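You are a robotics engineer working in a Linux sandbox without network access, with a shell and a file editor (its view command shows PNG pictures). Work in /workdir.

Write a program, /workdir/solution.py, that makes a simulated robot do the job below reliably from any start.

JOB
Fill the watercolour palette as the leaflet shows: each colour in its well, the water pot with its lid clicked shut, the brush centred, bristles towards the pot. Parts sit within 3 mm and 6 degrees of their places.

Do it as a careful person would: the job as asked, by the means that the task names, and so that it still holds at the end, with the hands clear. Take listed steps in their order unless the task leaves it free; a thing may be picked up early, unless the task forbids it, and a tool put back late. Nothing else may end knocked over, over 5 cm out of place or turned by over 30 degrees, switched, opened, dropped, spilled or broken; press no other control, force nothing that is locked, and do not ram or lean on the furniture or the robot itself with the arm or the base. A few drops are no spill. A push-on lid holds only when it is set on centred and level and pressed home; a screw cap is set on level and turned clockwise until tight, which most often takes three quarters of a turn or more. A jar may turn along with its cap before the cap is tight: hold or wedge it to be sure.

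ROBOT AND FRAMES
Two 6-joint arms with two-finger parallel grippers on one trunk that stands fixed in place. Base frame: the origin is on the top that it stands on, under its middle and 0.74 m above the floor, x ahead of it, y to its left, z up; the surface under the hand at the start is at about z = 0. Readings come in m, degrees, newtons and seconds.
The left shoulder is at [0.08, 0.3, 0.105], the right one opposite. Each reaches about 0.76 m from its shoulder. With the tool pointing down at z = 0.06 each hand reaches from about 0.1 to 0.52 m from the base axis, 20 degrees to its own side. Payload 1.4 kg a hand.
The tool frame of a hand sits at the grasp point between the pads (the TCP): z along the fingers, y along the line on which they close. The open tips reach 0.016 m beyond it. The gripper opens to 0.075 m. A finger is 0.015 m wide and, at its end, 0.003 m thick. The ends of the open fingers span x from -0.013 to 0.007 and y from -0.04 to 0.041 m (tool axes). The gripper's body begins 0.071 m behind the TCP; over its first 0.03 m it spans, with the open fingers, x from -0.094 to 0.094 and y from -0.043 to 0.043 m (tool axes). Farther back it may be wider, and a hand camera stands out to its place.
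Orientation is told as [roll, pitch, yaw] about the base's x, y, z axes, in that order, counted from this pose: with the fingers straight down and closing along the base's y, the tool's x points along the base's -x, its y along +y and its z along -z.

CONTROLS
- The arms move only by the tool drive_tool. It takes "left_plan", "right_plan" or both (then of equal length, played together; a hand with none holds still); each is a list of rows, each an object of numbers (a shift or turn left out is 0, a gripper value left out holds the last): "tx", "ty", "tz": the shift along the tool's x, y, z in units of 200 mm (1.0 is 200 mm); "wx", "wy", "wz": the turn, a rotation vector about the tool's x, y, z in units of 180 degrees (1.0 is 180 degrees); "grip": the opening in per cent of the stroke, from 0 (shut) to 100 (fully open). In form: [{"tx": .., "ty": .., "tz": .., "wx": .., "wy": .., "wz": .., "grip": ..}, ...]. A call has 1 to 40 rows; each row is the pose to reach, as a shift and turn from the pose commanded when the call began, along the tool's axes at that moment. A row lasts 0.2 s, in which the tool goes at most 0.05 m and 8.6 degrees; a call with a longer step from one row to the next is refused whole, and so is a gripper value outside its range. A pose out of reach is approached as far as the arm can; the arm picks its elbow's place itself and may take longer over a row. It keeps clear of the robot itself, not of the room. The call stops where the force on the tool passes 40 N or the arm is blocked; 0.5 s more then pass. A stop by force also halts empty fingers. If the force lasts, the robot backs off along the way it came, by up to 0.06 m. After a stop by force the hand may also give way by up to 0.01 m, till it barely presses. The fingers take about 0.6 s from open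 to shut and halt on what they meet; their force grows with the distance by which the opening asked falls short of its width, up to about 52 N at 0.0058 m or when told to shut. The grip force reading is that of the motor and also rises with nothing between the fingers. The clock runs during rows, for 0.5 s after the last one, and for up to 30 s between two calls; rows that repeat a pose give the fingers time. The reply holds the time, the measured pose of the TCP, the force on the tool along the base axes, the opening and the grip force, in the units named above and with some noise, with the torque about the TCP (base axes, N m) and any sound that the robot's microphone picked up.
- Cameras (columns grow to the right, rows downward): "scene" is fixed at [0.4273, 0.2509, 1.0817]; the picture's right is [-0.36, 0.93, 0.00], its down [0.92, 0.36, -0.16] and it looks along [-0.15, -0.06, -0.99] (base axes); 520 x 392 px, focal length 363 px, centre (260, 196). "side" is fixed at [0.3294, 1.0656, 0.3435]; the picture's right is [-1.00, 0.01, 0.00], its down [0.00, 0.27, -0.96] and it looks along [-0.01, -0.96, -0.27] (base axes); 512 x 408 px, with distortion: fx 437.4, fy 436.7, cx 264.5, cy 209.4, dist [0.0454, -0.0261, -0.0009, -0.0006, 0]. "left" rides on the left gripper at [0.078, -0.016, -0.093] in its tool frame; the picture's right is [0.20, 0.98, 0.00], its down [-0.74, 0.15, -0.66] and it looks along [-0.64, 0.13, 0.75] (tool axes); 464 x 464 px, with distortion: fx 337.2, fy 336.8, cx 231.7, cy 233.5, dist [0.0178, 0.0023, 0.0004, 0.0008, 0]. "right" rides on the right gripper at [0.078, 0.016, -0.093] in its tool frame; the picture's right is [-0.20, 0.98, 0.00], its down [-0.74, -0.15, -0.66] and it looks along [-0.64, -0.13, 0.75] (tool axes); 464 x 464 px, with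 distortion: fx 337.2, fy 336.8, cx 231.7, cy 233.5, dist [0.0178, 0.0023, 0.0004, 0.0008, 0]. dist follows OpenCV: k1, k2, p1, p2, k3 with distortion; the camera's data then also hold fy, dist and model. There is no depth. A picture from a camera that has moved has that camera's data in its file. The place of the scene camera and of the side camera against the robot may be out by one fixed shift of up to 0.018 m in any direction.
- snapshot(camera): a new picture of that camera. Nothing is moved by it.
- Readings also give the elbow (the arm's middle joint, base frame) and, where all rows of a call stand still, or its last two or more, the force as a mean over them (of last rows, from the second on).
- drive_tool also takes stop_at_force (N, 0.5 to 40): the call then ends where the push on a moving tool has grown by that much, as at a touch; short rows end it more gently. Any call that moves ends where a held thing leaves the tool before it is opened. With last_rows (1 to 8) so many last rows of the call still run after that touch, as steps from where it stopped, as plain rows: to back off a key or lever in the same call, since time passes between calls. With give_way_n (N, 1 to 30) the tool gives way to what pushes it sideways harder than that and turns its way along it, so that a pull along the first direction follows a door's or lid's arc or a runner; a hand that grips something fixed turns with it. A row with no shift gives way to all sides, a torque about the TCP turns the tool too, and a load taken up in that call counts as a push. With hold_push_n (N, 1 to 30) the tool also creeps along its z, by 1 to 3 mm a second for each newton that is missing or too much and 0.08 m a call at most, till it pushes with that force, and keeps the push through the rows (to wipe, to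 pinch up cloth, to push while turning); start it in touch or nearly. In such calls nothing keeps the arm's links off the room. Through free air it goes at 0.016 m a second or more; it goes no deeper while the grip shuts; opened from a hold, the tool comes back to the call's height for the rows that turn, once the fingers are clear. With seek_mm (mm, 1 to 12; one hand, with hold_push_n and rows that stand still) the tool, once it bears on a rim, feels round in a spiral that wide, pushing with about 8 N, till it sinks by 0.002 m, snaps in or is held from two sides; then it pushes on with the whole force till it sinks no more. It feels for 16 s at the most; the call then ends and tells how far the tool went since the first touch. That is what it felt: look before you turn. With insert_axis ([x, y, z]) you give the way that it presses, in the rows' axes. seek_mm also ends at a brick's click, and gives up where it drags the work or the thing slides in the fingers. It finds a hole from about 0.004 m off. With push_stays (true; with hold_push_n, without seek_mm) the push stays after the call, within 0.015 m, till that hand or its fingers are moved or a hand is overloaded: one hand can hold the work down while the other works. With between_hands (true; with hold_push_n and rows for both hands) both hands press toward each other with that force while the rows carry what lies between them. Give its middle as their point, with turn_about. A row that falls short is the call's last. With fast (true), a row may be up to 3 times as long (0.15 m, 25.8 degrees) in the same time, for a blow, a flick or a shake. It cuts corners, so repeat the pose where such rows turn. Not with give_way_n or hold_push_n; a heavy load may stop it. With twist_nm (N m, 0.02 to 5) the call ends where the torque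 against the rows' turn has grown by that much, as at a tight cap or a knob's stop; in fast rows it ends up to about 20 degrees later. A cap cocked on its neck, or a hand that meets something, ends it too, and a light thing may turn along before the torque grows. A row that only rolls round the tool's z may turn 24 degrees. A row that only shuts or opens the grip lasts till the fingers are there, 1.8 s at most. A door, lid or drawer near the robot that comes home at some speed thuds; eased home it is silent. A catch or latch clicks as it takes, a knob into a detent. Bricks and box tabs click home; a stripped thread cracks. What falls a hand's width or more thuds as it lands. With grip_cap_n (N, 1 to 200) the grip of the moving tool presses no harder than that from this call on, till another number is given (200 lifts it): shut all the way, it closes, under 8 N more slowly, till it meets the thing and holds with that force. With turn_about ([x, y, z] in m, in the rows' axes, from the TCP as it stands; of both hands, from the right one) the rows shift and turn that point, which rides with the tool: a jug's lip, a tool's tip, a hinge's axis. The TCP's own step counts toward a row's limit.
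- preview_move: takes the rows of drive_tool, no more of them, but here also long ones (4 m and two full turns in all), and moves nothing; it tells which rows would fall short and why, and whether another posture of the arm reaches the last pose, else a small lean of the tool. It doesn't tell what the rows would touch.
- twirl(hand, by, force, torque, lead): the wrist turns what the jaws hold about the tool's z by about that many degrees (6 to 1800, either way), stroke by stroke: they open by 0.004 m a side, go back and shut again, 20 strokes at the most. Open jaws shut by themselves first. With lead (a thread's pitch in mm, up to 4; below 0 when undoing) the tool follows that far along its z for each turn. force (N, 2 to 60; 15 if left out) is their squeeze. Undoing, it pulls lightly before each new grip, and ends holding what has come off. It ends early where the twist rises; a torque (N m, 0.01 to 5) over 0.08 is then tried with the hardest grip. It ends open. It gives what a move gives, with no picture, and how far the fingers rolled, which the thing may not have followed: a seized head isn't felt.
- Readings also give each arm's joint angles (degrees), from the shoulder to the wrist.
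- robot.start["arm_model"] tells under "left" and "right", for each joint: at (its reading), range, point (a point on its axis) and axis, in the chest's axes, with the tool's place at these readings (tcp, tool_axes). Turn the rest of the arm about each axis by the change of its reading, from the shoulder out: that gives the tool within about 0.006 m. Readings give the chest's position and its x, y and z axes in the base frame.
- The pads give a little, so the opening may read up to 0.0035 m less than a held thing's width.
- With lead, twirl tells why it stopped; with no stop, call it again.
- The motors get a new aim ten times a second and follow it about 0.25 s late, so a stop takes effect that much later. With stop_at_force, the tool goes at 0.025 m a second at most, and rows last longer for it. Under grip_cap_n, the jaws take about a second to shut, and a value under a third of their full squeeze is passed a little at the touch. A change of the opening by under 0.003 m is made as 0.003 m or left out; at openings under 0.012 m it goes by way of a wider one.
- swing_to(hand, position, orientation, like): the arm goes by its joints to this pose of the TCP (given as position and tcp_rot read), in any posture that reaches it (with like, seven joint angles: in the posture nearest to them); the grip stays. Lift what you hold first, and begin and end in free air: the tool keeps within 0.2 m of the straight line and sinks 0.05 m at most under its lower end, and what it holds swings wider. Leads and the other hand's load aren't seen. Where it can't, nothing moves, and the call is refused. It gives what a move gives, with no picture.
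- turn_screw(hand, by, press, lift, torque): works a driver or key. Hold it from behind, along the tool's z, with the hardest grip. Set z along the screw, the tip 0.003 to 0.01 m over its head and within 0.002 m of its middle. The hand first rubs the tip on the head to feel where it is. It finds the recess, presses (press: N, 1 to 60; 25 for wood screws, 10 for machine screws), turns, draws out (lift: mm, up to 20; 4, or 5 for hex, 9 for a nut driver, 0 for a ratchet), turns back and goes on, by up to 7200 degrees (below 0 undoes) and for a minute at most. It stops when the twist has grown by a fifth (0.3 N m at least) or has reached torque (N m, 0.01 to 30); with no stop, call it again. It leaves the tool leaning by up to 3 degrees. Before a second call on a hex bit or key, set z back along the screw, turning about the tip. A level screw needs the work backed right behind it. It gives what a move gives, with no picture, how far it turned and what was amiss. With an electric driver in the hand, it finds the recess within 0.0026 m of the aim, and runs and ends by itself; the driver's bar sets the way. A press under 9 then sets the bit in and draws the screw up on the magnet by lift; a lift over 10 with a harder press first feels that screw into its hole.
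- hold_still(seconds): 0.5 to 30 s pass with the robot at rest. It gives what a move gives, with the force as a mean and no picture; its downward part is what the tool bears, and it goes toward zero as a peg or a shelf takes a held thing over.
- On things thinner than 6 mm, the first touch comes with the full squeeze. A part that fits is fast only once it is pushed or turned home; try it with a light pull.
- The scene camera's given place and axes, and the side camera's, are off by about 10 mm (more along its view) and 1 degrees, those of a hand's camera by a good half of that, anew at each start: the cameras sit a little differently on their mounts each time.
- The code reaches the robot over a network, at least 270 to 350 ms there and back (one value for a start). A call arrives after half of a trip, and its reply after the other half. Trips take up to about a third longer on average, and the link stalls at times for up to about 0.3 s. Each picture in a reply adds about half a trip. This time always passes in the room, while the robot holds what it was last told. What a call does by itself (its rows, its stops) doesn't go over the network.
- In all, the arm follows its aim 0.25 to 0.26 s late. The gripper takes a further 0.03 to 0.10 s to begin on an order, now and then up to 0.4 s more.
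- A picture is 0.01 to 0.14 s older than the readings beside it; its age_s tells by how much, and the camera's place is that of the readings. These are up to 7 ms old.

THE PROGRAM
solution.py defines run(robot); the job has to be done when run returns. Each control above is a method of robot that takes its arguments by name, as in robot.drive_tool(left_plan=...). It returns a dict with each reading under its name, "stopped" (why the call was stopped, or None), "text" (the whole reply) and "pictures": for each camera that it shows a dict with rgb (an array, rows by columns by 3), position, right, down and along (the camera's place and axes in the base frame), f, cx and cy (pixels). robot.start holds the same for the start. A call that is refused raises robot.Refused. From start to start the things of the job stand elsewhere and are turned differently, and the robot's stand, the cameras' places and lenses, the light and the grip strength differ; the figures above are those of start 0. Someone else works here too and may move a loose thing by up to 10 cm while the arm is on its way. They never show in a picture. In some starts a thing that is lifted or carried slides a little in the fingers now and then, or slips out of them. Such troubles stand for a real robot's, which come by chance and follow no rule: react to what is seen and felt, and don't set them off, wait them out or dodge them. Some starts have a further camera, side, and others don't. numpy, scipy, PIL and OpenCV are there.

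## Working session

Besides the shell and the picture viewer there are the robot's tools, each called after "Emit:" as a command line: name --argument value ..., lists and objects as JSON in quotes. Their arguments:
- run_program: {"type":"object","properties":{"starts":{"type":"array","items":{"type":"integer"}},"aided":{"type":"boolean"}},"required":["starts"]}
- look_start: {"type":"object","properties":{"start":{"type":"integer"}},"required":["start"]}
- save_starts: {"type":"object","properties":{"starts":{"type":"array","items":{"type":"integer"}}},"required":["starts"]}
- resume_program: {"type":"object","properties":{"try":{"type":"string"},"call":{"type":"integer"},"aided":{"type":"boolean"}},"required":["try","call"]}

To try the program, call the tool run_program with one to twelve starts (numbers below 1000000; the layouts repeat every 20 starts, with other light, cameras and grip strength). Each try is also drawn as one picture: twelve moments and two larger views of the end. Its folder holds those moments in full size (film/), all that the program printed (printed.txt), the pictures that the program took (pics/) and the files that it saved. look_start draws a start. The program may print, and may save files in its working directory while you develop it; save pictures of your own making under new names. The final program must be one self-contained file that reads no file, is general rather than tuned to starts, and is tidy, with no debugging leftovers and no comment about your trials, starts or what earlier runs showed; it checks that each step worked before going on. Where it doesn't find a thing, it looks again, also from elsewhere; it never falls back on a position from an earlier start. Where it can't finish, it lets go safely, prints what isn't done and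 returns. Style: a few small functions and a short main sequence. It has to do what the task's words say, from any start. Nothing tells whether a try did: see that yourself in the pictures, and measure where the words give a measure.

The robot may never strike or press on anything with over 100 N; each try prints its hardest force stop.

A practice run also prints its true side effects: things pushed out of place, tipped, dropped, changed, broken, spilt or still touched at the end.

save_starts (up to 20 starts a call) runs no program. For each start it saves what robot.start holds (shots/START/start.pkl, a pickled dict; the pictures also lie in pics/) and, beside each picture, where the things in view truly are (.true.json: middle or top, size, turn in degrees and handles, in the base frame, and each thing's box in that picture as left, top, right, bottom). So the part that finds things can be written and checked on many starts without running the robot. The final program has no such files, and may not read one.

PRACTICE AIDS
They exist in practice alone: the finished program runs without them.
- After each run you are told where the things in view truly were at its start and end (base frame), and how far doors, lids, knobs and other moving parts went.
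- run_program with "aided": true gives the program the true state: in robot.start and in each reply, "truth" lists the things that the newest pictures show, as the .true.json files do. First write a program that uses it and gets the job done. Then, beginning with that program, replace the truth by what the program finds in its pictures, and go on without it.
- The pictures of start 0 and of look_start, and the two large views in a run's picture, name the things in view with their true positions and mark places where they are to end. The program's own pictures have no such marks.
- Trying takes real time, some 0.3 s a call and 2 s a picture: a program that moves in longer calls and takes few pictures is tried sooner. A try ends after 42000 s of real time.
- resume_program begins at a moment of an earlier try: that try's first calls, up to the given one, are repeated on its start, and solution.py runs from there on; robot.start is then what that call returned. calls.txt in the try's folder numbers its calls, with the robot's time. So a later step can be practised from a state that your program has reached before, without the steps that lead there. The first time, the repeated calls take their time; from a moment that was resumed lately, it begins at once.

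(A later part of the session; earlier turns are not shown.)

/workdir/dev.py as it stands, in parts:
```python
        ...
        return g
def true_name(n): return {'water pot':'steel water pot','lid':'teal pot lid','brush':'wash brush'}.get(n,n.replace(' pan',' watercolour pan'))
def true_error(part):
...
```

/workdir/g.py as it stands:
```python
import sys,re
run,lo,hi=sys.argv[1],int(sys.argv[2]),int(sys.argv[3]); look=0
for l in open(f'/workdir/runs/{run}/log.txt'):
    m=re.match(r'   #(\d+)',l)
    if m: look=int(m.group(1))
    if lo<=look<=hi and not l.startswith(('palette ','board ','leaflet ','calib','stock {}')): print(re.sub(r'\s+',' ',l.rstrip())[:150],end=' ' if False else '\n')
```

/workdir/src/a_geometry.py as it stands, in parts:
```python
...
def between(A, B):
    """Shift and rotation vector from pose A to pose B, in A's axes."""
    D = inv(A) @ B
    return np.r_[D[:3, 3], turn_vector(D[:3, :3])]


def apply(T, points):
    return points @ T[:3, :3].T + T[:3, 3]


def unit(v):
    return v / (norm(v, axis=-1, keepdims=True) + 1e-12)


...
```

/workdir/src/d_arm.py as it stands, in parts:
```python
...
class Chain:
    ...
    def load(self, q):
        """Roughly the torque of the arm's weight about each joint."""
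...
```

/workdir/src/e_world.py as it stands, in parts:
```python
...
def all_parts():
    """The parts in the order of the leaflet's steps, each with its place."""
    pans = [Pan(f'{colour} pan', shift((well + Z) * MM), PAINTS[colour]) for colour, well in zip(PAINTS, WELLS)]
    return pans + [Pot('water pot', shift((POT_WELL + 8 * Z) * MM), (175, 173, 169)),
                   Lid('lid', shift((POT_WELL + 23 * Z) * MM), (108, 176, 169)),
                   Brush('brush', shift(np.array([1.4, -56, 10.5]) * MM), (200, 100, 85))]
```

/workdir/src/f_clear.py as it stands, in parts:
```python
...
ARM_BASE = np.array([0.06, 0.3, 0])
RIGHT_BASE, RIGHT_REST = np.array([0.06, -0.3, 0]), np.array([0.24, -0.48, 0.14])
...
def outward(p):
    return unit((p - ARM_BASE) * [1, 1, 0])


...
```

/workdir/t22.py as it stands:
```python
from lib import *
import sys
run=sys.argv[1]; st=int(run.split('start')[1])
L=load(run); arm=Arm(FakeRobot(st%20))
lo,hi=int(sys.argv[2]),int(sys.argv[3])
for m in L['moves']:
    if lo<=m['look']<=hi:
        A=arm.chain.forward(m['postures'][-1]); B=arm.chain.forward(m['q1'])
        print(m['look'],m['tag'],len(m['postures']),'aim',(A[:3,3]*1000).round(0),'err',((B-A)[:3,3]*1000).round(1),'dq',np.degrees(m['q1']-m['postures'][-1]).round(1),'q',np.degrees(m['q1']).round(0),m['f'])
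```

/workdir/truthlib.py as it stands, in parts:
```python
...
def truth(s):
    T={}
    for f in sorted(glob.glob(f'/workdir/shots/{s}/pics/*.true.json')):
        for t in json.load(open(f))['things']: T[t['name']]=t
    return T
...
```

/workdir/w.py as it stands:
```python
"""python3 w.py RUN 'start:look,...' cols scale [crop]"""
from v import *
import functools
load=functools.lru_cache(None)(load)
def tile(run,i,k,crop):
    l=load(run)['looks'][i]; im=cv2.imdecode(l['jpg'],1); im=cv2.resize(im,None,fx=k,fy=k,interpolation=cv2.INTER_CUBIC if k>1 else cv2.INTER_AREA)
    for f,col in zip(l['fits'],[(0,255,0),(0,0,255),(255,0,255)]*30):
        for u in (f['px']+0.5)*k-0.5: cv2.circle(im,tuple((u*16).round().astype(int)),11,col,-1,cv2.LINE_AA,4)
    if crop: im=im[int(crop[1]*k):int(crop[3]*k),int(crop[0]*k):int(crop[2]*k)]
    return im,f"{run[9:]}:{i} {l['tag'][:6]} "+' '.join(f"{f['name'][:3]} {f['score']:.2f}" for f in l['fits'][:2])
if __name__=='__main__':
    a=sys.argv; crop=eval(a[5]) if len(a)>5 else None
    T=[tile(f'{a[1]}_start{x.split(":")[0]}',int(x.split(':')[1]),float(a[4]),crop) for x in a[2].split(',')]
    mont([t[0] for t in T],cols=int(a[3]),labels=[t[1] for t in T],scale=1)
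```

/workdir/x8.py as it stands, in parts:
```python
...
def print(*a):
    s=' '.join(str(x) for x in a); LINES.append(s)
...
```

```bash
cd /workdir && python3 g.py 016_start3 44 58; python3 t22.py 016_start3 51 58
```

```text
 #44 sees red pan 0.73 [ 2.1 1.4 -0.8 0.4 0.6 0. ]
 mismatch 0.8
 #45 sees red pan 0.72 [ 0.1 -0. 1.1 -0.2 0. -0.1]
 mismatch 0.4
 #46 sees red pan 0.72 [-0.5 0.2 -1. 0.1 -0.2 0. ]
 mismatch 0.6
 #47 sees red pan 0.71 [ 0.2 -0. 0.2 0.1 -0.2 0. ]
 mismatch 0.4
 #48 check_held red pan 0.81 [ 0.3 -1.3 -4. 17. 0.1 0.9]
way in 11.3
 #49 check_held red pan 0.41 [-0.4 -2.7 0.3 0.8 0.2 0.5]
 #49 check_palette palette 0.67 [ 0.7 -4. -2.2 -0.4 -0.7 -0. ]
 #50 check_held red pan 0.47 [ 0. -0.6 0.1 0.1 0.3 0.2] in palette [ 1.1 -0.4 14.1]
 #50 check_palette palette 0.63 [-1.1 0.2 0.4 0. -0. 0.2]
 #51 check_held red pan 0.39 [-0.1 0.8 -0.4 -1.3 -0.5 -0.1] in palette [ 1.6 -3.4 12.7]
 #51 check_palette palette 0.60 [ 0.8 -0.3 -0.3 -0. 0.1 -0.1]
 height 13.1
attempt: the red pan did not go in
way in 24.6
 #52 check_held red pan 0.45 [ 0.2 0.4 0.1 -0.1 -0.3 -0.3]
 #52 check_palette palette 0.61 [ 2.7 -3.9 -2.3 0.1 -0.4 -0. ]
 #53 check_held red pan 0.36 [-13.9 -1.2 -1. -5.1 -0.1 -2. ] in palette [11.6 -0.2 11.5]
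 #53 check_palette palette 0.64 [-0.5 0.3 0.3 -0.4 -0.1 -0. ]
 height 7.9
attempt: the red pan did not go in
way in 23.3
 #54 check_held red pan 0.59 [ -0.3 0.4 4.5 -15.4 -0.1 -0.4]
 #54 check_palette palette 0.57 [ 2.9 -3.1 -2.8 -0.3 -0.4 0. ]
 #55 check_held red pan 0.81 [ 0.5 0.5 -4.4 13.1 -1. 0. ] in palette [1.4 1.5 9.7]
 #55 check_palette palette 0.57 [-1.8 -0.7 1.2 0.2 -0.1 0.3]
 #56 check_held red pan 0.30 [-14.4 -1. 5.5 -5.8 -0.3 -2. ] in palette [14.4 3.8 22.4]
 #56 check_palette palette 0.54 [ 1. 0.9 -0.5 -0.2 -0. -0.2]
 #57 check_held red pan 0.65 [-11.2 -1.9 -6.7 27.3 -0.5 -0.2] in palette [11.8 6.4 11.2]
 #57 check_palette palette 0.54 [-1.2 -0.8 0.1 0. 0. 0.1]
 STOPPED drive_tool stopped in row 6 (left hand): the force on the tool passed its limit at 41 N (the readings are from after the stop); the commanded
attempt: stopped in row 6 (left hand): the force on the tool passed its limit at 41 N (the readings are from after the stop); the commanded pose is no
take_stock: the arm did not get where it was sent
way in inf
 #58 check_held red pan 0.80 [ 11.3 6.7 4. -27.1 0.9 -0.1]
stock {'red pan': 2.3}
take red pan 6.4
51 settle 14 aim [383. 139.  67.] err [-1.7  0.2 -1.7] dq [ 0.1 -0.1  0.3  0.   0.2 -0. ] q [ 15.  -6. 138.  -0.  62. -12.] [-3.8, 1.6, -1.7]
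52 glide 33 aim [383. 138.  53.] err [ 7.8 -0.1 10.1] dq [-0.5 -0.3 -0.6 -1.3 -0.4  0.1] q [ 17.  -7. 147. -17.  66. -14.] [5.8, -2.7, 2.3]
52 glide 12 aim [383. 139.  67.] err [-1.1  0.9 -1.1] dq [ 0.1 -0.2  0.4 -0.1  0.3 -0.3] q [ 15.  -6. 138.  -0.  61. -12.] [-3.2, 0.0, -0.2]
52 travel 22 aim [143. 460. 111.] err [ 2.   1.5 -1.8] dq [ 0.3  0.2  0.2 -0.7 -0.1 -0.1] q [-63. -10. 118.  72.  90.   3.] [0.3, -0.5, -1.8]
52 travel 21 aim [374. 145.  95.] err [0.5 1.6 2.9] dq [-0.2 -0.2 -0.8  1.3  0.3  0.2] q [ 21. -16. 139.   5.  75. -19.] [-0.2, 0.1, -0.2]
53 settle 19 aim [381. 137.  67.] err [-0.8  0.2 -0.9] dq [-0.1  0.1 -0.   0.3 -0.3 -0.3] q [ 22. -10. 143.  -5.  75. -18.] [0.0, 0.7, 0.9]
54 glide 33 aim [381. 137.  49.] err [ 4.2 -4.4  9. ] dq [ 0.4 -0.5 -0.7 -0.6 -0.1 -0. ] q [ 18.  -7. 147. -17.  66. -13.] [1.5, -0.8, 0.3]
54 glide 10 aim [383. 136.  70.] err [-1.1  1.1 -3.4] dq [-0.3  0.3  0.3 -0.1 -0.3  0.3] q [ 22. -10. 142.  -5.  75. -18.] [0.5, 0.7, -0.7]
54 travel 23 aim [143. 460. 111.] err [ 1.2 -0.6 -2.3] dq [ 0.3 -0.3  0.7 -0.7 -0.2 -0.1] q [-63. -11. 118.  72.  90.   3.] [0.8, 0.2, -0.8]
54 travel 22 aim [376. 149.  90.] err [ 0.4 -1.4  2.5] dq [ 0.4 -0.3 -0.5  0.6  0.6  0.4] q [ 11. -14. 146. -10.  56.  -9.] [-0.1, 0.2, 0.3]
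55 settle 19 aim [387. 134.  63.] err [-1.6  0.5 -0.7] dq [ 0.  -0.2  0.1  0.3  0.  -0.2] q [ 17.  -2. 132.   8.  64. -13.] [0.6, -0.5, 0.0]
56 settle 16 aim [385. 139.  65.] err [-0.8 -0.7  0.2] dq [ 0.1 -0.1 -0.1  0.3 -0.   0.4] q [ 13.  -7. 146. -15.  57.  -7.] [-1.1, -0.4, 0.7]
57 settle 14 aim [384. 138.  64.] err [ 0.7 -0.1  1.4] dq [-0.3  0.1 -0.3  0.2 -0.6  0.3] q [ 13.  -6. 145. -15.  57.  -8.] [-0.4, -0.8, 0.4]
58 settle 26 aim [381. 155.  53.] err [ 28.6 -13.8  27.2] dq [  3.3 -21.  -16.8  55.4   3.1  -5.9] q [  9.  -1. 150. -40.  52.   3.] [3.2, -1.1, 1.6]
58 travel 27 aim [143. 460. 111.] err [-7.2  3.1  6.5] dq [ 0.1 -0.8 -0.9  1.1  2.8  0.1] q [-63. -11. 116.  74.  93.   3.] [-0.3, -0.6, 0.4]
58 travel 22 aim [214.  78.  92.] err [ 0.5 -1.5  2.7] dq [ 0.1  0.4 -0.9  0.7  0.   0.2] q [ 58. -18. 129.  40.  99.  18.] [-0.3, 0.6, -0.5]
```

```bash
cd /workdir && python3 g.py 016_start7 103 106; python3 t22.py 016_start7 103 106;  python3 g.py 016_start13 39 43; python3 t22.py 016_start13 39 44
```

```text
 #103 check_held brown pan 0.53 [ 0.1 0.1 1.2 -0.1 -0.1 -0. ]
way in inf
 #104 check_held brown pan 0.58 [ -1.9 1.1 5. 0.3 -34.9 -0.7]
attempt: the arm did not get where it was sent
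take_stock: the arm did not get where it was sent
way in inf
 #105 check_held brown pan 0.70 [ -1.3 -0.7 -6.1 0. -41.8 0. ]
 STOPPED drive_tool stopped in row 40 (left hand): the force on the tool passed its limit at 42 N (the readings are from after the stop); the commande
 SHORT left hand out of reach, approached as far as the arm can: row 40 (row 40: the arm would meet the robot's body; short by 0.004 m and 1.0 degrees
attempt: stopped in row 40 (left hand): the force on the tool passed its limit at 42 N (the readings are from after the stop); the commanded pose is n
way in inf
 #106 check_held brown pan 0.74 [-0.7 -0.2 1.3 -0.2 -6.1 -0.1]
stock {'brown pan': 4.6}
take brown pan 55.3
103 grip 2 aim [159. -15.  50.] err [-0.5 -0.7 -0.3] dq [ 0.1  0.3 -0.3  0.2 -0.1  0.1] q [ 68.  14. 105.  58.  95.  78.] [0.1, -0.1, 0.1]
103 glide 3 aim [157. -17.  73.] err [ 0.8  0.8 -3.1] dq [-0.2  0.2  0.4 -0.5 -0.1 -0.4] q [ 68.  13. 102.  62.  95.  78.] [0.7, 0.4, -1.3]
104 travel 24 aim [456. 442.  69.] err [-1.4 -1.4 -0.5] dq [ 0.2 -0.5  0.5 -0.2  0.6 -0.1] q [-39.  38.  82.  67.  51.  80.] [-1.9, -1.4, -0.4]
105 glide 38 aim [458. 443.  22.] err [-0.7 14.4 53. ] dq [-1.6 -6.3 -1.3  5.9 -0.3  0.3] q [-45.  58.  71.  87.  19.  51.] [-4.7, -4.4, 9.0]
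105 travel 16 aim [142. 462. 112.] err [  1.9  -4.8 -46. ] dq [ 1.8  2.4  8.9 -9.6  0.6 -0.1] q [-62.  -8. 126.  64.  91.   2.] [0.4, 0.9, -0.9]
105 travel 31 aim [177.  55.  73.] err [-0.7  0.  -2.4] dq [ 0.1  0.2  0.3 -0.4  0.1  0.5] q [ 78.  21.  99.  76. 103. -38.] [0.9, -0.1, 0.6]
106 glide 45 aim [178.  55.  32.] err [  5.2 -25.1  11.4] dq [  0.  -11.1   2.7 -11.    0.2  -4. ] q [ 85.  46.  82.  90. 121. -20.] [-0.1, -3.3, 2.1]
106 travel 31 aim [142. 462. 112.] err [-5.1 -1.6 -7. ] dq [-1.2 -0.5  2.1 -1.3 -0.2 -0.9] q [-65. -11. 119.  72.  90.   1.] [-1.6, -2.1, -2.5]
106 travel 14 aim [441. 389.  73.] err [-0.1 -0.4  0.5] dq [ 0.1 -0.4  0.5 -0.4  0.  -0.1] q [-14.  37.  67.  75.  90.   7.] [-3.0, -0.7, -0.9]
 #39 sees yellow pan 0.74 [ 2.2 -3.2 -0. 1.1 0.4 0.4]
 mismatch 0.9
 #40 sees yellow pan 0.72 [-2.7 -2.4 1.3 0.1 -0.2 -0.2]
 mismatch 1.6
 #41 sees yellow pan 0.72 [-3.9 -5.9 1.4 -0. 0.3 -0.2]
 mismatch 1.7
attempt: a pose is out of reach
take yellow pan 19.1
 #42 sees yellow pan 0.56 [ 6.2 5.7 -3.5 5.5 -0.3 1.3]
 mismatch 0.8
 STOPPED drive_tool stopped in row 18 (left hand): the force on the tool passed its limit at 40 N (the readings are from after the stop); the commande
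attempt: stopped in row 18 (left hand): the force on the tool passed its limit at 40 N (the readings are from after the stop); the commanded pose is n
take yellow pan 20.7
 #43 sees yellow pan 0.75 [ 1.2 4.2 -0.4 -5.6 -0. -1.2]
 mismatch 0.8
39 travel 16 aim [685. 296.  67.] err [ 0.2 -0.8  2.1] dq [ 0.1  0.  -0.5  0.4  0.1 -0.1] q [  4.  58.  40.  40. 108.  22.] [-0.4, 0.1, -0.8]
40 settle 17 aim [694. 302.  47.] err [0.2 0.9 2. ] dq [-0.1 -0.3  0.3 -0.2  0.1 -0.1] q [  3.  63.  34.  41. 107.  22.] [10.4, -0.6, 0.7]
41 settle 15 aim [700. 302.  40.] err [-0.2  0.4 -0.2] dq [-0.1 -0.3  0.6 -0.4 -0.1 -0.1] q [  3.  67.  29.  43. 107.  22.] [-3.5, 0.5, -0.6]
42 travel 31 aim [180. 636. 142.] err [ 0.9  2.2 -1.7] dq [ 0.2  0.5 -0.3 -0.2  0.3  0.2] q [-71.  26.  68.  81.  89.   2.] [0.9, 1.3, 0.8]
42 travel 31 aim [695. 296.  70.] err [-0.5  1.2  5.1] dq [-0.1 -0.5 -0.1  0.3  0.1 -0.3] q [  4.  56.  44.  33. 109.  21.] [0.5, 0.4, 0.4]
43 settle 18 aim [697. 303.  46.] err [ -3.4   1.  -15.1] dq [-0.1 -0.9  4.6 -2.5  0.1 -0.1] q [  3.  67.  30.  44. 107.  23.] [9.0, -0.3, 1.4]
43 travel 31 aim [180. 636. 142.] err [-0.3  1.7 -1.9] dq [-0.5  0.1  0.3 -0.6 -0.9 -0.3] q [-72.  26.  69.  81.  88.   1.] [0.0, 1.0, -0.3]
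43 travel 31 aim [689. 299.  67.] err [-0.1  0.1  3.5] dq [ 0.  -0.5  0.3 -0.2  0.2 -0.1] q [  4.  54.  48.  32. 110.  22.] [0.9, -0.6, 0.6]
44 settle 17 aim [691. 301.  47.] err [-0.9 -1.1 -2.4] dq [ 0.1 -0.1  0.7 -0.6  0.  -0.1] q [  4.  51.  64.  14. 111.  19.] [4.6, 0.2, -0.4]
```

```bash
cd /workdir && cat truthlib.py; cat v.py mont.py; python3 - <<'E'
from lib import *
for n in range(20):
    T=truth(n)
    T=T if isinstance(T,dict) else {t['name']:t for t in T}
    out=[]
    for k,t in T.items():
        if not any(w in k for w in ('pan','pot','brush')): continue
        c=np.array(t['centre']); r=norm(c[:2]-ARM_BASE[:2]); rr=norm(c[:2]-RIGHT_BASE[:2])
        if r>0.53 or r<0.2: out.append(f"{k.split()[0] if 'pan' in k else k[-5:]}({c[0]:.2f},{c[1]:.2f},z{c[2]*1000:.0f}) r{r:.2f}/{rr:.2f}"+(f" t{t['tilt']}" if t['tilt']>3 and 'brush' not in k else ''))
    p=T['beech palette']; c=p['centre']
    print(n,f"pal({c[0]:.2f},{c[1]:.2f}) y{p['yaw']:.0f}",'; '.join(out))
E
```

```text
import json,glob,pickle,numpy as np
def truth(s):
    T={}
    for f in sorted(glob.glob(f'/workdir/shots/{s}/pics/*.true.json')):
        for t in json.load(open(f))['things']: T[t['name']]=t
    return T
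def start(s): return pickle.load(open(f'/workdir/shots/{s}/start.pkl','rb'))
import sys,glob,pickle,cv2,numpy as np
from mont import mont
def load(run): return pickle.load(open(glob.glob(f'/workdir/runs/{run}/log.pkl')[0],'rb'))
def show(run,idx,cols=4,scale=0.8,crop=None):
    L=load(run); L=L['looks'] if isinstance(L,dict) else L; ims=[];lab=[]
    for i in idx:
        l=L[i]; im=cv2.imdecode(l['jpg'],1); k=max(scale,1); im=cv2.resize(im,None,fx=k,fy=k,interpolation=cv2.INTER_CUBIC)
        for f,col in zip(l['fits'],[(0,255,0),(0,0,255),(255,0,255),(0,255,255)]*30):
            for u in (f['px']+0.5)*k-0.5: cv2.circle(im,tuple((u*16).round().astype(int)),13,col,-1,cv2.LINE_AA,4)
        if crop: im=im[int(crop[1]*k):int(crop[3]*k),int(crop[0]*k):int(crop[2]*k)]
        ims.append(im); lab.append(f"{i} {l['tag']} "+' '.join(f"{f['name'][:4]} {f['score']:.2f}" for f in l['fits'][:3]))
    mont(ims,cols=cols,labels=lab,scale=min(scale,1))
if __name__=='__main__':
    a=sys.argv; idx=eval('np.r_['+a[2]+']'); show(a[1],idx,int(a[3]) if len(a)>3 else 4,float(a[4]) if len(a)>4 else 0.8,eval(a[5]) if len(a)>5 else None)
import cv2,numpy as np,pickle
def mont(ims,path='/workdir/tmp/a.png',cols=3,scale=1.0,labels=None):
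    ims=[cv2.resize(np.ascontiguousarray(i),None,fx=scale,fy=scale,interpolation=cv2.INTER_CUBIC if scale>1 else cv2.INTER_AREA) for i in ims]
    H=max(i.shape[0] for i in ims);W=max(i.shape[1] for i in ims);n=len(ims);rws=-(-n//cols)
    o=np.zeros((H*rws,W*min(cols,n),3),np.uint8)
    for k,i in enumerate(ims):
        if i.ndim==2: i=np.dstack([i]*3)
        y,x=k//cols*H,k%cols*W; o[y:y+i.shape[0],x:x+i.shape[1]]=i
        if labels: cv2.putText(o,str(labels[k]),(x+3,y+14),0,0.5,(0,0,0),3);cv2.putText(o,str(labels[k]),(x+3,y+14),0,0.5,(255,255,0),1)
    cv2.imwrite(path,o[:,:,::-1])
0 pal(0.38,0.16) y-135 yellow(0.69,0.33,z11) r0.63/0.89 t14; red(0.66,0.26,z13) r0.60/0.82 t18; purple(0.13,0.11,z16) r0.20/0.42; brown(0.59,0.35,z16) r0.54/0.84
1 pal(0.39,0.17) y-135 yellow(0.60,0.28,z16) r0.54/0.80; red(0.62,0.36,z16) r0.57/0.87; purple(0.09,0.17,z7) r0.13/0.47; brown(0.59,0.39,z16) r0.53/0.87
2 pal(0.39,0.17) y-135 yellow(0.63,0.38,z16) r0.58/0.89; black(0.61,0.24,z16) r0.55/0.77
3 pal(0.38,0.16) y-135 red(0.62,0.39,z12) r0.57/0.89 t14; green(0.12,0.16,z7) r0.15/0.47; brown(0.62,0.31,z16) r0.56/0.83
4 pal(0.36,0.13) y-136 yellow(0.64,0.31,z16) r0.58/0.84
5 pal(0.38,0.16) y-135 yellow(0.68,0.28,z11) r0.62/0.85 t27; red(0.62,0.32,z16) r0.56/0.83; green(0.15,0.14,z16) r0.18/0.45
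6 pal(0.38,0.16) y-135 yellow(0.70,0.29,z7) r0.64/0.87; purple(0.15,0.14,z16) r0.18/0.45; brown(0.64,0.37,z13) r0.58/0.88 t19; black(0.59,0.26,z16) r0.53/0.77
7 pal(0.38,0.17) y-136 yellow(0.66,0.30,z16) r0.59/0.84; brown(0.63,0.39,z12) r0.57/0.89 t90
8 pal(0.38,0.16) y-135 red(0.62,0.39,z12) r0.57/0.89 t17; purple(0.10,0.17,z7) r0.14/0.47; green(0.13,0.12,z16) r0.20/0.43; brown(0.69,0.33,z7) r0.63/0.89
9 pal(0.38,0.16) y-135 yellow(0.59,0.30,z16) r0.54/0.81; green(0.11,0.14,z12) r0.17/0.44 t16; brown(0.62,0.36,z16) r0.56/0.86
10 pal(0.38,0.16) y-135 yellow(0.65,0.30,z16) r0.59/0.84; brown(0.62,0.40,z7) r0.57/0.90
11 pal(0.38,0.16) y-135 yellow(0.70,0.30,z7) r0.64/0.88; red(0.61,0.26,z16) r0.55/0.79; green(0.10,0.19,z7) r0.12/0.49; brown(0.59,0.41,z12) r0.55/0.89 t18
12 pal(0.38,0.16) y-135 red(0.66,0.29,z16) r0.60/0.84; purple(0.15,0.14,z16) r0.19/0.45
13 pal(0.38,0.16) y-135 yellow(0.70,0.31,z7) r0.64/0.88; purple(0.11,0.18,z7) r0.13/0.48; brown(0.64,0.37,z12) r0.58/0.89 t16
14 pal(0.38,0.16) y-135 red(0.69,0.33,z7) r0.63/0.89; green(0.10,0.15,z7) r0.15/0.45
15 pal(0.38,0.18) y-125 yellow(0.64,0.31,z16) r0.58/0.84; red(0.60,0.40,z11) r0.55/0.89 t24; purple(0.12,0.17,z7) r0.15/0.47
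16 pal(0.39,0.16) y-135 yellow(0.61,0.28,z16) r0.55/0.80; purple(0.17,0.14,z16) r0.19/0.46; brown(0.58,0.40,z16) r0.53/0.88
17 pal(0.32,0.19) y38 red(0.62,0.30,z13) r0.56/0.82 t20; purple(0.07,0.17,z12) r0.13/0.47 t17; green(0.12,0.18,z16) r0.13/0.49; brush(0.25,0.28,z22) r0.19/0.61
18 pal(0.38,0.16) y-135 green(0.10,0.14,z7) r0.17/0.44; brown(0.62,0.36,z16) r0.56/0.86; black(0.59,0.23,z16) r0.54/0.75
19 pal(0.38,0.16) y-135 green(0.11,0.18,z7) r0.13/0.48; brown(0.69,0.30,z12) r0.63/0.87 t19
```

```bash
cd /workdir && python3 g.py 016_start14 96 97 | head -14; python3 t22.py 016_start14 97 98 | head -8;  python3 g.py 016_start17 66 67 | head -14; python3 t22.py 016_start17 67 68 | head -8; python3 g.py 016_start11 87 93 | head -40; python3 t22.py 016_start11 88 93 | head -30
```

```text
 #96 sees green pan 0.80 [-0.1 0.3 -0.3 -0.1 0.3 -0. ]
 mismatch 0.8
 SHORT left hand out of reach, approached as far as the arm can: row 3 (row 3: the arm would meet the robot's body; short by 0.008 m and 0.0 degrees)
 #97 sees green pan 0.80 [-0.1 -0.1 -0.1 -0.1 -0.3 0.1]
 mismatch 0.9
 SHORT left hand out of reach, approached as far as the arm can: row 1 (row 1: the arm would meet the robot's body; short by 0.005 m and 0.0 degrees)
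attempt: the arm did not get where it was sent
take green pan 6.7
97 settle 17 aim [ 97. 147.  37.] err [ 1.9 -0.4 15.4] dq [-0.4 -0.8 -3.   4.   0.3  0. ] q [ 79. -15. 134.  60.  90. -12.] [1.2, 0.2, 0.7]
98 settle 15 aim [ 96. 147.  28.] err [ 2.8 -0.5 25.2] dq [-0.8 -1.8 -4.7  6.5  0.1 -0.3] q [ 79. -15. 134.  60.  90. -12.] [0.1, 0.1, 1.0]
98 travel 29 aim [167. 624. 141.] err [ 2.  -1.5 -1.9] dq [ 0.4 -0.3  0.9 -0.6  0.   0. ] q [-71.  25.  70.  84.  91.  -2.] [-2.1, -5.7, -2.9]
98 travel 29 aim [ 97. 147.  60.] err [0.1 0.6 0.9] dq [-0.1  0.4 -0.4  0.6  0.   0.1] q [ 79. -15. 132.  62.  90. -11.] [0.5, -0.6, 0.3]
 #66 sees purple pan 0.71 [ 1.1 -1.9 0.1 -3.7 -1. -0.4]
 mismatch 0.2
 SHORT left hand out of reach, approached as far as the arm can: row 3 (row 3: the arm would meet the robot's body; short by 0.005 m and 1.0 degrees)
 #67 sees purple pan 0.73 [ 0. 0.1 -0. 0. 0.2 0.1]
 mismatch 0.7
 SHORT left hand out of reach, approached as far as the arm can: row 1 (row 1: the arm would meet the robot's body; short by 0.005 m and 0.0 degrees)
attempt: the arm did not get where it was sent
stock {'red pan': 6.1}
take purple pan 7.2
 SHORT left hand out of reach, approached as far as the arm can: row 32 (row 32: the arm would meet the robot's body; short by 0.015 m and 7.0 degrees
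attempt: the arm did not get where it was sent
take purple pan 7.2
 SHORT left hand out of reach, approached as far as the arm can: row 32 (row 32: the arm would meet the robot's body; short by 0.014 m and 8.0 degrees
attempt: the arm did not get where it was sent
67 settle 17 aim [ 84. 187.  40.] err [ 0.4  1.6 11.1] dq [ 1.6 -2.7 -1.4  2.8  1.8  2. ] q [ 82. -34. 144.  62.  98.  22.] [-0.9, 0.9, -0.3]
68 settle 15 aim [ 85. 187.  29.] err [ 0.   1.8 21.7] dq [ 1.8 -3.7 -3.5  5.7  1.9  2.2] q [ 82. -34. 144.  62.  98.  22.] [-0.1, -0.2, 0.1]
68 travel 28 aim [164. 605. 141.] err [ 3.6  1.9 -1.6] dq [ 0.7 -0.4  0.6 -1.3  0.4  0.2] q [-70.  25.  71.  87.  90.  -3.] [-1.4, -1.6, -1.1]
68 travel 23 aim [594. 289.  89.] err [ 0.7 -1.5  2.2] dq [ 0.2  0.2 -0.9  0.5  0.1  0. ] q [-4. 55. 33. 75. 88. 68.] [-4.8, -0.3, -1.7]
 #87 check_palette palette 0.76 [-0.5 0.1 -0.2 0.1 -0.2 -0. ]
 #87 sees blue pan 0.80 [ 0.4 -0.3 1.2 0. 0.8 0.3] in palette [ 0.4 -0.3 1.2]
 mismatch 0.4
home? blue pan [ 0.4 -0.3 1.2 0. 0.8 0.3]
== blue pan True t 645.7 cpu 128 (array([-0.1, 0. , -0. ]), 0, 0.0)
take green pan 7.2
 #88 sees green pan 0.81 [ 0.5 -1. -1.5 -3. -0.5 -0.5]
 mismatch 0.9
 STOPPED drive_tool stopped in row 12 (left hand): the arm was blocked (arm near the robot's body); the commanded pose is now the measured one
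attempt: stopped in row 12 (left hand): the arm was blocked (arm near the robot's body); the commanded pose is now the measured one
take green pan 7.2
 SHORT left hand out of reach, approached as far as the arm can: row 25 (row 25: the arm would meet the robot's body; short by 0.006 m and 1.0 degrees
 #89 sees green pan 0.80 [-0. 0.2 -0.2 -0.1 0.1 -0.1]
 mismatch 0.8
 SHORT left hand out of reach, approached as far as the arm can: row 4 (row 4: the arm would meet the robot's body; short by 0.005 m and 0.0 degrees)
 #90 sees green pan 0.80 [-0.4 -0.2 0.1 -0.1 -0.1 0.1]
 mismatch 0.9
 SHORT left hand out of reach, approached as far as the arm can: row 1 (row 1: the arm would meet the robot's body; short by 0.004 m and 0.0 degrees)
 #91 sees green pan 0.80 [ 0.2 -0.1 -0.3 -0.1 -0.1 -0. ]
 mismatch 1.1
 #92 sees green pan 0.83 [ 0. 0.1 -0. -0. -0.1 -0.1]
 mismatch 1.2
attempt: the green pan is not between the fingers
 SHORT left hand out of reach, approached as far as the arm can: row 24 (row 24: joint 4 at its end (1 is at the shoulder); short by 0.011 m and 1.0 d
take_stock: the arm did not get where it was sent
attempt: the green pan was not found
stock {'green pan': 3.8}
take green pan 9.9
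 SHORT left hand out of reach, approached as far as the arm can: row 7 (row 7: the arm would meet the robot's body; short by 0.005 m and 7.0 degrees)
attempt: the arm did not get where it was sent
take green pan 9.9
 SHORT left hand out of reach, approached as far as the arm can: row 28 (row 28: the arm would meet the robot's body; short by 0.005 m and 2.0 degrees
88 travel 14 aim [102. 185.  60.] err [-0.5  0.9  1.3] dq [-0.3  0.1 -0.3  0.5 -0.3 -0.7] q [ 56. -25. 139.  69.  92.  51.] [0.5, -0.5, 0.6]
89 settle 17 aim [103. 185.  37.] err [ 1.7 -0.4  1.5] dq [-0.   0.5 -0.6  0.3  0.3 -0.2] q [ 54. -27. 145.  62.  91.  49.] [-0.9, 0.2, -0.4]
89 travel 26 aim [174. 621. 143.] err [-0.3  1.9  1.5] dq [-0.1  0.2 -0.7  0.2  0.1  0.1] q [-71.  26.  68.  85.  90.   3.] [-0.7, -2.0, -1.1]
89 travel 26 aim [103. 185.  59.] err [4.6 0.3 2.4] dq [-1.5  0.7 -0.9  0.4  0.1 -0.6] q [ 52. -28. 140.  67.  90.  49.] [2.3, 0.2, 0.4]
90 settle 17 aim [103. 185.  37.] err [ 5.2 -0.8  9.4] dq [-1.4  0.3 -2.4  2.1  0.2 -0.4] q [ 52. -27. 143.  63.  90.  49.] [0.6, -0.5, 1.4]
91 settle 15 aim [102. 185.  27.] err [ 5.9 -0.4 18.5] dq [-1.7  0.  -4.3  4.7  0.2 -0.7] q [ 52. -27. 143.  63.  90.  49.] [0.4, 1.0, 0.3]
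92 settle 14 aim [102. 185.  27.] err [ 6.  -0.1 16.8] dq [-1.9 -0.  -3.9  4.2  0.1 -0.9] q [ 52. -27. 143.  63.  90.  48.] [-0.1, -4.0, 1.8]
93 grip 2 aim [102. 185.  27.] err [ 5.4  0.3 15.5] dq [-1.9  0.3 -3.7  4.1 -0.  -0.9] q [ 52. -27. 144.  62.  90.  48.] [-0.6, 1.6, 0.0]
93 glide 3 aim [107. 184.  63.] err [ 5.8 -1.7 14. ] dq [-1.3  1.1 -3.7  2.9  0.1 -0.7] q [ 51. -27. 136.  71.  90.  48.] [0.1, -0.1, -1.2]
```

```bash
cd /workdir && cat > t30.py <<'E'
from lib import *
def true_name(n): return {'water pot':'steel water pot','lid':'teal pot lid','brush':'wash brush'}.get(n,n.replace(' pan',' watercolour pan'))
rows=[]
for s in (0,2,3,5,6,7,11,12,13,14,17,19):
    L=load(f'016_start{s}')['looks']; seen=set()
    for i,l in enumerate(L):
        if l['tag']!='take': continue
        for f in l['fits']:
            if f['name'] in seen or 'pan' not in f['name']: continue
            seen.add(f['name']); t=l['truth'].get(true_name(f['name']))
            c=np.array(t['centre']); out=outward(c); R=np.array([out,np.cross(Z,out),Z])
            lean=np.degrees(np.arccos(-l['tool'][2,2])); view=np.degrees(np.arcsin(unit(l['pose'][:3,3]-c)[2]))
            rows.append((norm(c[:2]-ARM_BASE[:2]),s,i,f['name'][:6],lean,view,R@(f['before'][:3,3]-c)*1000,R@(f['T'][:3,3]-c)*1000,f['score'],t['tilt'],np.degrees(np.arccos(f['before'][2,2])),np.degrees(np.arccos(f['T'][2,2]))))
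rows.sort(key=lambda r:r[0])
np.set_printoptions(precision=0)
for r in rows:
    if r[0]>0.5: print(f"r{r[0]:.2f} {r[1]}:{r[2]} {r[3]} lean{r[4]:.0f} view{r[5]:.0f} survey",r[6].round(0),'fit',r[7].round(0),f"{r[8]:.2f} tilt {r[9]} {r[10]:.0f} {r[11]:.0f}")
for lo,hi in((0,0.2),(0.2,0.35),(0.35,0.5)):
    a=np.array([np.r_[r[6],r[7],r[9]-r[10]] for r in rows if lo<r[0]<=hi]); np.set_printoptions(precision=1); print(lo,hi,len(a),np.median(a,0),1.48*np.median(np.abs(a-np.median(a,0)),0))
E
python3 t30.py
```

```text
r0.50 17:85 brown  lean21 view46 survey [14. -6.  2.] fit [13. -4.  1.] 0.72 tilt 0 2 1
r0.51 6:83 blue p lean15 view51 survey [ 1. 10.  2.] fit [1. 9. 1.] 0.74 tilt 31 30 30
r0.51 2:142 brown  lean15 view48 survey [-4.  6.  0.] fit [-4.  7. -0.] 0.76 tilt 0 0 1
r0.51 11:114 black  lean15 view49 survey [-3.  2. -0.] fit [-4.  3. -0.] 0.76 tilt 0 1 0
r0.51 3:25 yellow lean15 view48 survey [-2.  3.  1.] fit [-3.  4.  1.] 0.75 tilt 0 1 1
r0.51 19:109 black  lean20 view48 survey [ 7. -5. -2.] fit [ 7. -4. -0.] 0.80 tilt 0 1 1
r0.51 19:51 red pa lean20 view46 survey [ 4. -6. -0.] fit [ 6. -7. -2.] 0.77 tilt 0 1 1
r0.51 19:59 pink p lean16 view50 survey [ 3. -8.  0.] fit [ 3. -9. -0.] 0.75 tilt 0 1 2
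r0.52 12:58 pink p lean21 view43 survey [-6. 11.  3.] fit [-7. 13.  2.] 0.76 tilt 0 1 1
r0.52 7:123 black  lean16 view46 survey [-5. -0. -1.] fit [-5.  1. -1.] 0.77 tilt 0 1 0
r0.52 6:60 red pa lean21 view45 survey [ 0. 10. -0.] fit [1. 9. 1.] 0.80 tilt 0 1 1
r0.53 6:124 black  lean21 view45 survey [-0. 10. -0.] fit [-0. 10. -0.] 0.79 tilt 0 0 1
r0.53 3:84 blue p lean21 view43 survey [-14.   3.   5.] fit [-6.  1. 10.] 0.51 tilt 0 29 36
r0.54 0:116 brown  lean11 view74 survey [-5.  8. -0.] fit [-4.  8.  0.] 0.78 tilt 0 1 2
r0.55 11:105 brown  lean22 view46 survey [-4.  3.  0.] fit [-3.  3. -0.] 0.75 tilt 18 17 17
r0.55 2:149 black  lean30 view34 survey [-4.  6. -2.] fit [-6.  7. -0.] 0.71 tilt 0 1 0
r0.55 11:53 red pa lean25 view40 survey [-4.  3. -1.] fit [-5.  3. -1.] 0.74 tilt 0 0 1
r0.56 5:64 red pa lean30 view35 survey [13. -8.  1.] fit [15. -6. -1.] 0.65 tilt 0 1 0
r0.56 17:41 red pa lean35 view33 survey [16. -4.  3.] fit [18.  1. -3.] 0.48 tilt 20 20 42
r0.57 3:105 brown  lean25 view36 survey [-13.   9.   1.] fit [-5.  4.  1.] 0.74 tilt 0 1 0
r0.57 3:44 red pa lean29 view38 survey [-2.  0. -0.] fit [-4.  2. -1.] 0.73 tilt 14 14 14
r0.57 7:93 brown  lean39 view27 survey [-3.  1. -1.] fit [-4.  2. -1.] 0.76 tilt 90 91 91
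r0.58 2:33 yellow lean29 view35 survey [-4.  6.  2.] fit [-5.  7. -0.] 0.74 tilt 0 1 1
r0.58 6:108 brown  lean37 view32 survey [ 3. 12. -2.] fit [-1.  9. -1.] 0.74 tilt 19 16 18
r0.58 13:104 brown  lean29 view37 survey [-13.   6.   2.] fit [-17.   6.  -1.] 0.74 tilt 16 15 15
r0.59 7:25 yellow lean30 view32 survey [-18.  -5.   7.] fit [-8.  1.  0.] 0.73 tilt 0 4 1
r0.60 12:48 red pa lean36 view28 survey [-8.  8.  1.] fit [-10.  11.  -1.] 0.76 tilt 0 1 1
r0.62 5:37 yellow lean40 view26 survey [13. -8.  1.] fit [12. -5. -1.] 0.69 tilt 27 25 21
r0.63 14:49 red pa lean46 view23 survey [-5. -5.  0.] fit [-5. -4.  0.] 0.60 tilt 0 1 1
r0.63 0:52 yellow lean37 view29 survey [-7.  7.  1.] fit [-7.  8. -4.] 0.66 tilt 14 14 33
r0.63 19:92 brown  lean42 view28 survey [  6. -10.  -4.] fit [ 4. -8. -3.] 0.89 tilt 18 18 18
r0.64 6:33 yellow lean41 view24 survey [ 3. 12. -2.] fit [-1. 12. -1.] 0.61 tilt 0 2 1
r0.64 11:34 yellow lean50 view21 survey [-5.  1.  3.] fit [-7. -1.  5.] 0.45 tilt 0 5 23
r0.64 13:39 yellow lean41 view25 survey [-18.   3.  -0.] fit [-16.   6.  -0.] 0.74 tilt 0 2 1
r0.66 0:66 red pa lean34 view23 survey [-72.  13.   6.] fit [-75.   4.   3.] 0.26 tilt 0 17 33
0 0.2 11 [-0.7 -0.1  3.7  0.4 -0.4  2.8 -1.4] [6.1 7.6 1.4 7.2 6.1 1.  1.3]
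0.2 0.35 40 [-1.2 -1.7  3.5 -1.4 -2.2  3.4 -2. ] [3.6 7.3 1.5 3.3 6.6 1.9 1.1]
0.35 0.5 34 [-3.4  2.4  1.5 -3.   2.6  1.1 -0.9] [5.9 7.2 2.4 3.7 6.2 1.7 0.9]
```

```bash
cd /workdir && python3 w.py 016 '0:52,5:37,5:38,6:33,6:34,11:34,14:49,14:51,17:41,6:108,6:109,13:39' 4 1.5 '(110,110,350,330)'
```

```text
(no output)
```

View /workdir/tmp/a.png

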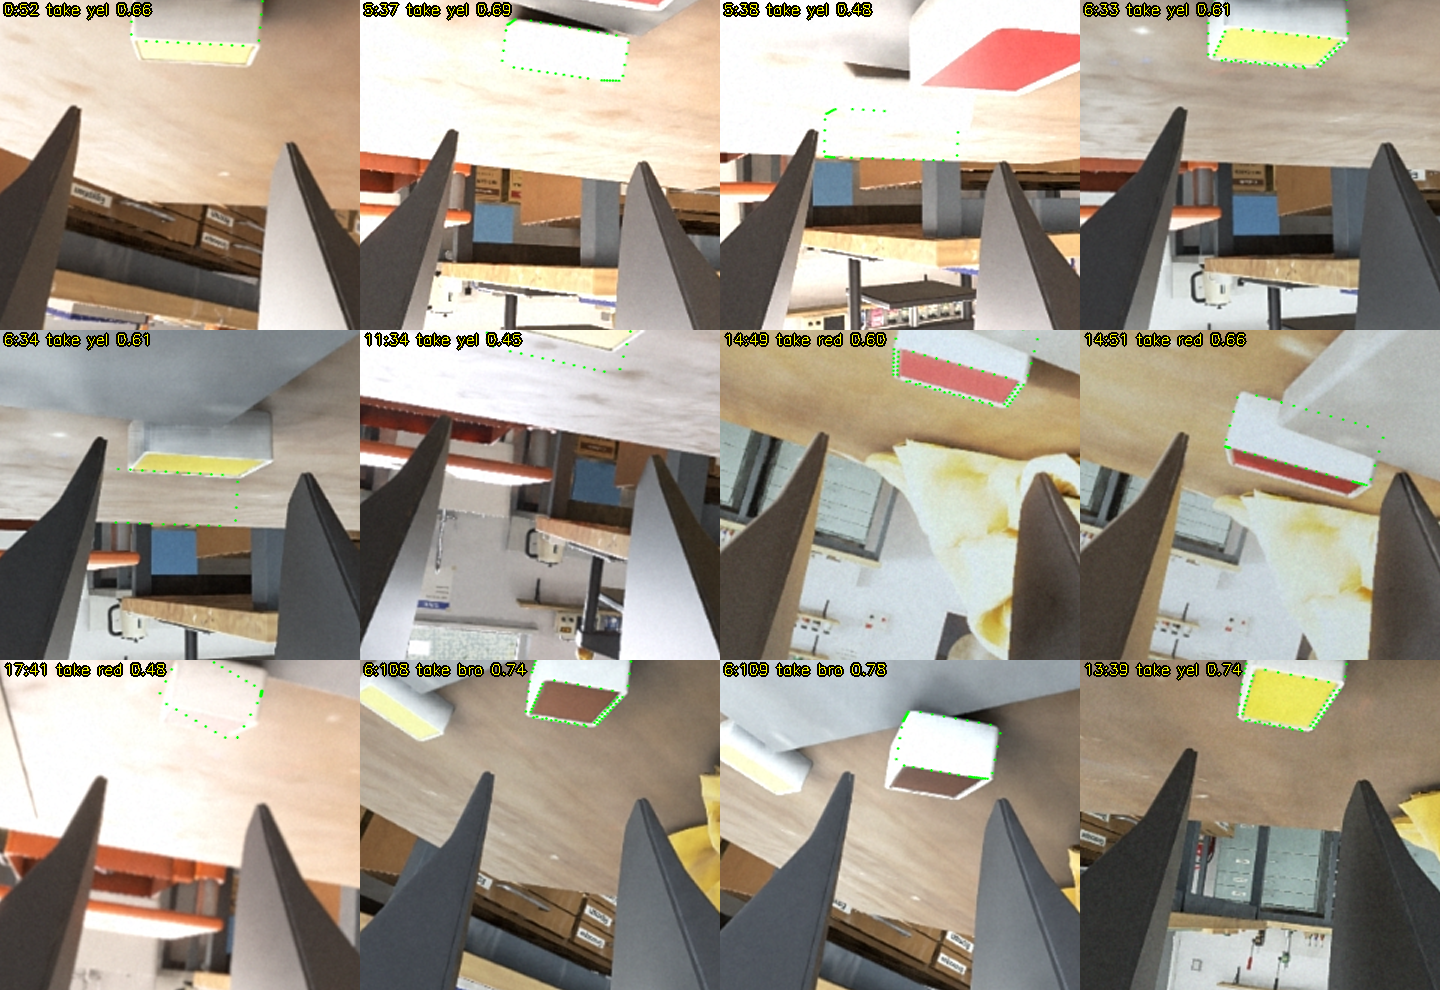

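```bash
cd /workdir && cat > t31.py <<'E'
from lib import *
rows=[]
for s in (0,2,3,5,6,7,11,12,13,14,17,19):
    L=load(f'016_start{s}')['looks']; cnt={}
    for i,l in enumerate(L):
        for f in l['fits']:
            kind='pan' if 'pan' in f['name'] else f['name']
            key=(l['tag'],f['name']); cnt[key]=cnt.get(key,0)+1
            if cnt[key]>6 and kind!='palette': continue
            e=unit(apply(inv(f['before']),l['pose'][:3,3]))
            if kind=='palette': e=-(l['pose'][:3,2]*[1,1,1]); e=unit(l['pose'][:3,3]-apply(l['tool'],np.array([0,0,0.03])))
            d=between(f['before'],f['T'])
            rows.append((kind,l['tag'],np.degrees(np.arcsin(e[2])),f['score'],norm(d[:3])*1000,np.degrees(norm(d[3:]))))
for kind in ('pan','palette','brush','lid','water pot'):
  for tag in sorted({r[1] for r in rows if r[0]==kind}):
    for lo,hi in ((-90,15),(15,22),(22,28),(28,35),(35,45),(45,91)) if kind in('pan','palette') else ((-90,91),):
        a=np.array([r[3:] for r in rows if r[:2]==(kind,tag) and lo<=r[2]<hi])
        if len(a): print(kind,tag,lo,hi,len(a),'score',np.percentile(a[:,0],[0,10,50]).round(2),'mm',np.percentile(a[:,1],[50,90,100]).round(1),'deg',np.percentile(a[:,2],[50,90,100]).round(1))
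E
python3 t31.py
```

```text
pan attempt -90 15 3 score [0.67 0.68 0.69] mm [1.  1.6 1.7] deg [1.4 3.2 3.7]
pan attempt 28 35 9 score [0.7  0.72 0.74] mm [0.8 1.2 1.8] deg [0.5 1.8 2.2]
pan attempt 35 45 10 score [0.65 0.65 0.72] mm [1.  1.4 1.4] deg [0.6 1.2 2.2]
pan attempt 45 91 90 score [0.62 0.71 0.78] mm [1.1 1.7 6.5] deg [ 0.7  1.6 11.4]
pan insert -90 15 30 score [0.28 0.4  0.62] mm [ 1.6  6.3 14. ] deg [ 1.2 13.  18.5]
pan insert 15 22 10 score [0.63 0.65 0.78] mm [0.4 4.2 6.3] deg [ 0.7 15.1 15.7]
pan insert 22 28 24 score [0.62 0.64 0.72] mm [0.3 1.1 3.1] deg [0.4 1.5 2.4]
pan insert 28 35 18 score [0.66 0.68 0.7 ] mm [0.2 0.7 1.1] deg [0.3 0.7 0.7]
pan insert 35 45 37 score [0.63 0.67 0.78] mm [0.3 0.7 1.2] deg [0.3 1.5 3.9]
pan insert 45 91 213 score [0.51 0.7  0.75] mm [0.2 0.7 2.8] deg [ 0.2  0.7 10.4]
pan set_down -90 15 10 score [0.41 0.68 0.8 ] mm [ 1.2  7.  13.7] deg [ 5.2 28.6 41.8]
pan set_down 28 35 1 score [0.87 0.87 0.87] mm [0.5 0.5 0.5] deg [0.4 0.4 0.4]
pan set_down 35 45 1 score [0.58 0.58 0.58] mm [5.5 5.5 5.5] deg [34.9 34.9 34.9]
pan set_down 45 91 1 score [0.81 0.81 0.81] mm [0.1 0.1 0.1] deg [0.4 0.4 0.4]
pan take -90 15 52 score [0.34 0.53 0.69] mm [ 3.1 11.5 18.7] deg [ 5.6 13.6 27.8]
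pan take 15 22 43 score [0.26 0.51 0.72] mm [ 2.  10.2 20. ] deg [ 1.2 17.  23.7]
pan take 22 28 37 score [0.47 0.56 0.72] mm [1.  3.5 9.2] deg [ 0.7  1.5 14.2]
pan take 28 35 38 score [0.47 0.62 0.74] mm [ 0.9  2.6 13.5] deg [0.5 1.7 4. ]
pan take 35 45 57 score [0.59 0.71 0.75] mm [ 0.9  2.2 10. ] deg [ 0.4  0.9 14.6]
pan take 45 91 348 score [0.48 0.7  0.77] mm [ 0.8  1.9 12.5] deg [ 0.5  1.8 16.7]
pan view 35 45 16 score [0.63 0.65 0.82] mm [1.2 1.3 1.5] deg [1.5 2.2 2.5]
pan view 45 91 234 score [0.58 0.68 0.78] mm [0.9 1.6 5.5] deg [ 1.5  2.7 25.7]
palette attempt -90 15 4 score [0.49 0.52 0.67] mm [2.5 2.8 2.9] deg [0.5 0.8 0.9]
palette attempt 15 22 2 score [0.72 0.72 0.74] mm [0.5 0.8 0.8] deg [0.1 0.1 0.1]
palette attempt 22 28 7 score [0.6  0.6  0.67] mm [1.  1.3 1.6] deg [0.2 0.2 0.3]
palette attempt 28 35 5 score [0.55 0.6  0.68] mm [0.9 1.1 1.2] deg [0.2 0.2 0.2]
palette attempt 35 45 14 score [0.62 0.64 0.68] mm [0.9 1.6 2.3] deg [0.2 0.3 0.3]
palette attempt 45 91 105 score [0.56 0.64 0.71] mm [0.7 1.2 6.3] deg [0.2 0.3 2. ]
palette insert -90 15 32 score [0.39 0.51 0.58] mm [1.1 4.6 5.3] deg [0.3 0.7 0.8]
palette insert 15 22 4 score [0.61 0.63 0.72] mm [1.  3.2 4. ] deg [0.1 0.4 0.5]
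palette insert 22 28 11 score [0.57 0.63 0.71] mm [1.  2.1 2.5] deg [0.2 0.4 0.5]
palette insert 28 35 52 score [0.52 0.54 0.65] mm [0.8 2.  3.2] deg [0.2 0.4 0.6]
palette insert 35 45 46 score [0.53 0.59 0.69] mm [0.8 2.  2.7] deg [0.2 0.3 0.4]
palette insert 45 91 537 score [0.51 0.6  0.71] mm [0.9 2.3 5.9] deg [0.2 0.4 0.9]
palette view 45 91 277 score [0.32 0.59 0.67] mm [0.  2.2 7.7] deg [0.  0.5 1.5]
brush insert -90 91 61 score [0.57 0.66 0.74] mm [0.2 0.8 1.3] deg [0.4 0.9 1.8]
brush take -90 91 69 score [0.52 0.67 0.8 ] mm [ 0.8  4.  18.5] deg [ 0.5  8.8 24.1]
brush view -90 91 26 score [0.59 0.63 0.78] mm [1.5 2.3 4. ] deg [ 0.6  1.1 23.9]
lid attempt -90 91 12 score [0.57 0.62 0.66] mm [1.3 1.5 1.6] deg [2.  2.9 3.5]
lid insert -90 91 32 score [0.48 0.53 0.65] mm [0.2 1.8 3.1] deg [0.3 1.6 8.5]
lid press_home -90 91 12 score [0.58 0.58 0.63] mm [0.9 2.5 2.6] deg [ 1.   3.7 12.5]
lid take -90 91 60 score [0.44 0.54 0.63] mm [0.9 1.9 6.9] deg [ 0.4  3.3 13.9]
water pot attempt -90 91 12 score [0.67 0.68 0.74] mm [1.2 1.4 1.6] deg [0.4 0.8 1. ]
water pot insert -90 91 55 score [0.6  0.63 0.68] mm [0.1 0.4 4. ] deg [0.1 0.4 1.6]
water pot set_down -90 91 1 score [0.7 0.7 0.7] mm [0.2 0.2 0.2] deg [0.2 0.2 0.2]
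water pot take -90 91 54 score [0.51 0.59 0.67] mm [ 0.9  1.8 10.5] deg [0.4 0.9 2. ]
```

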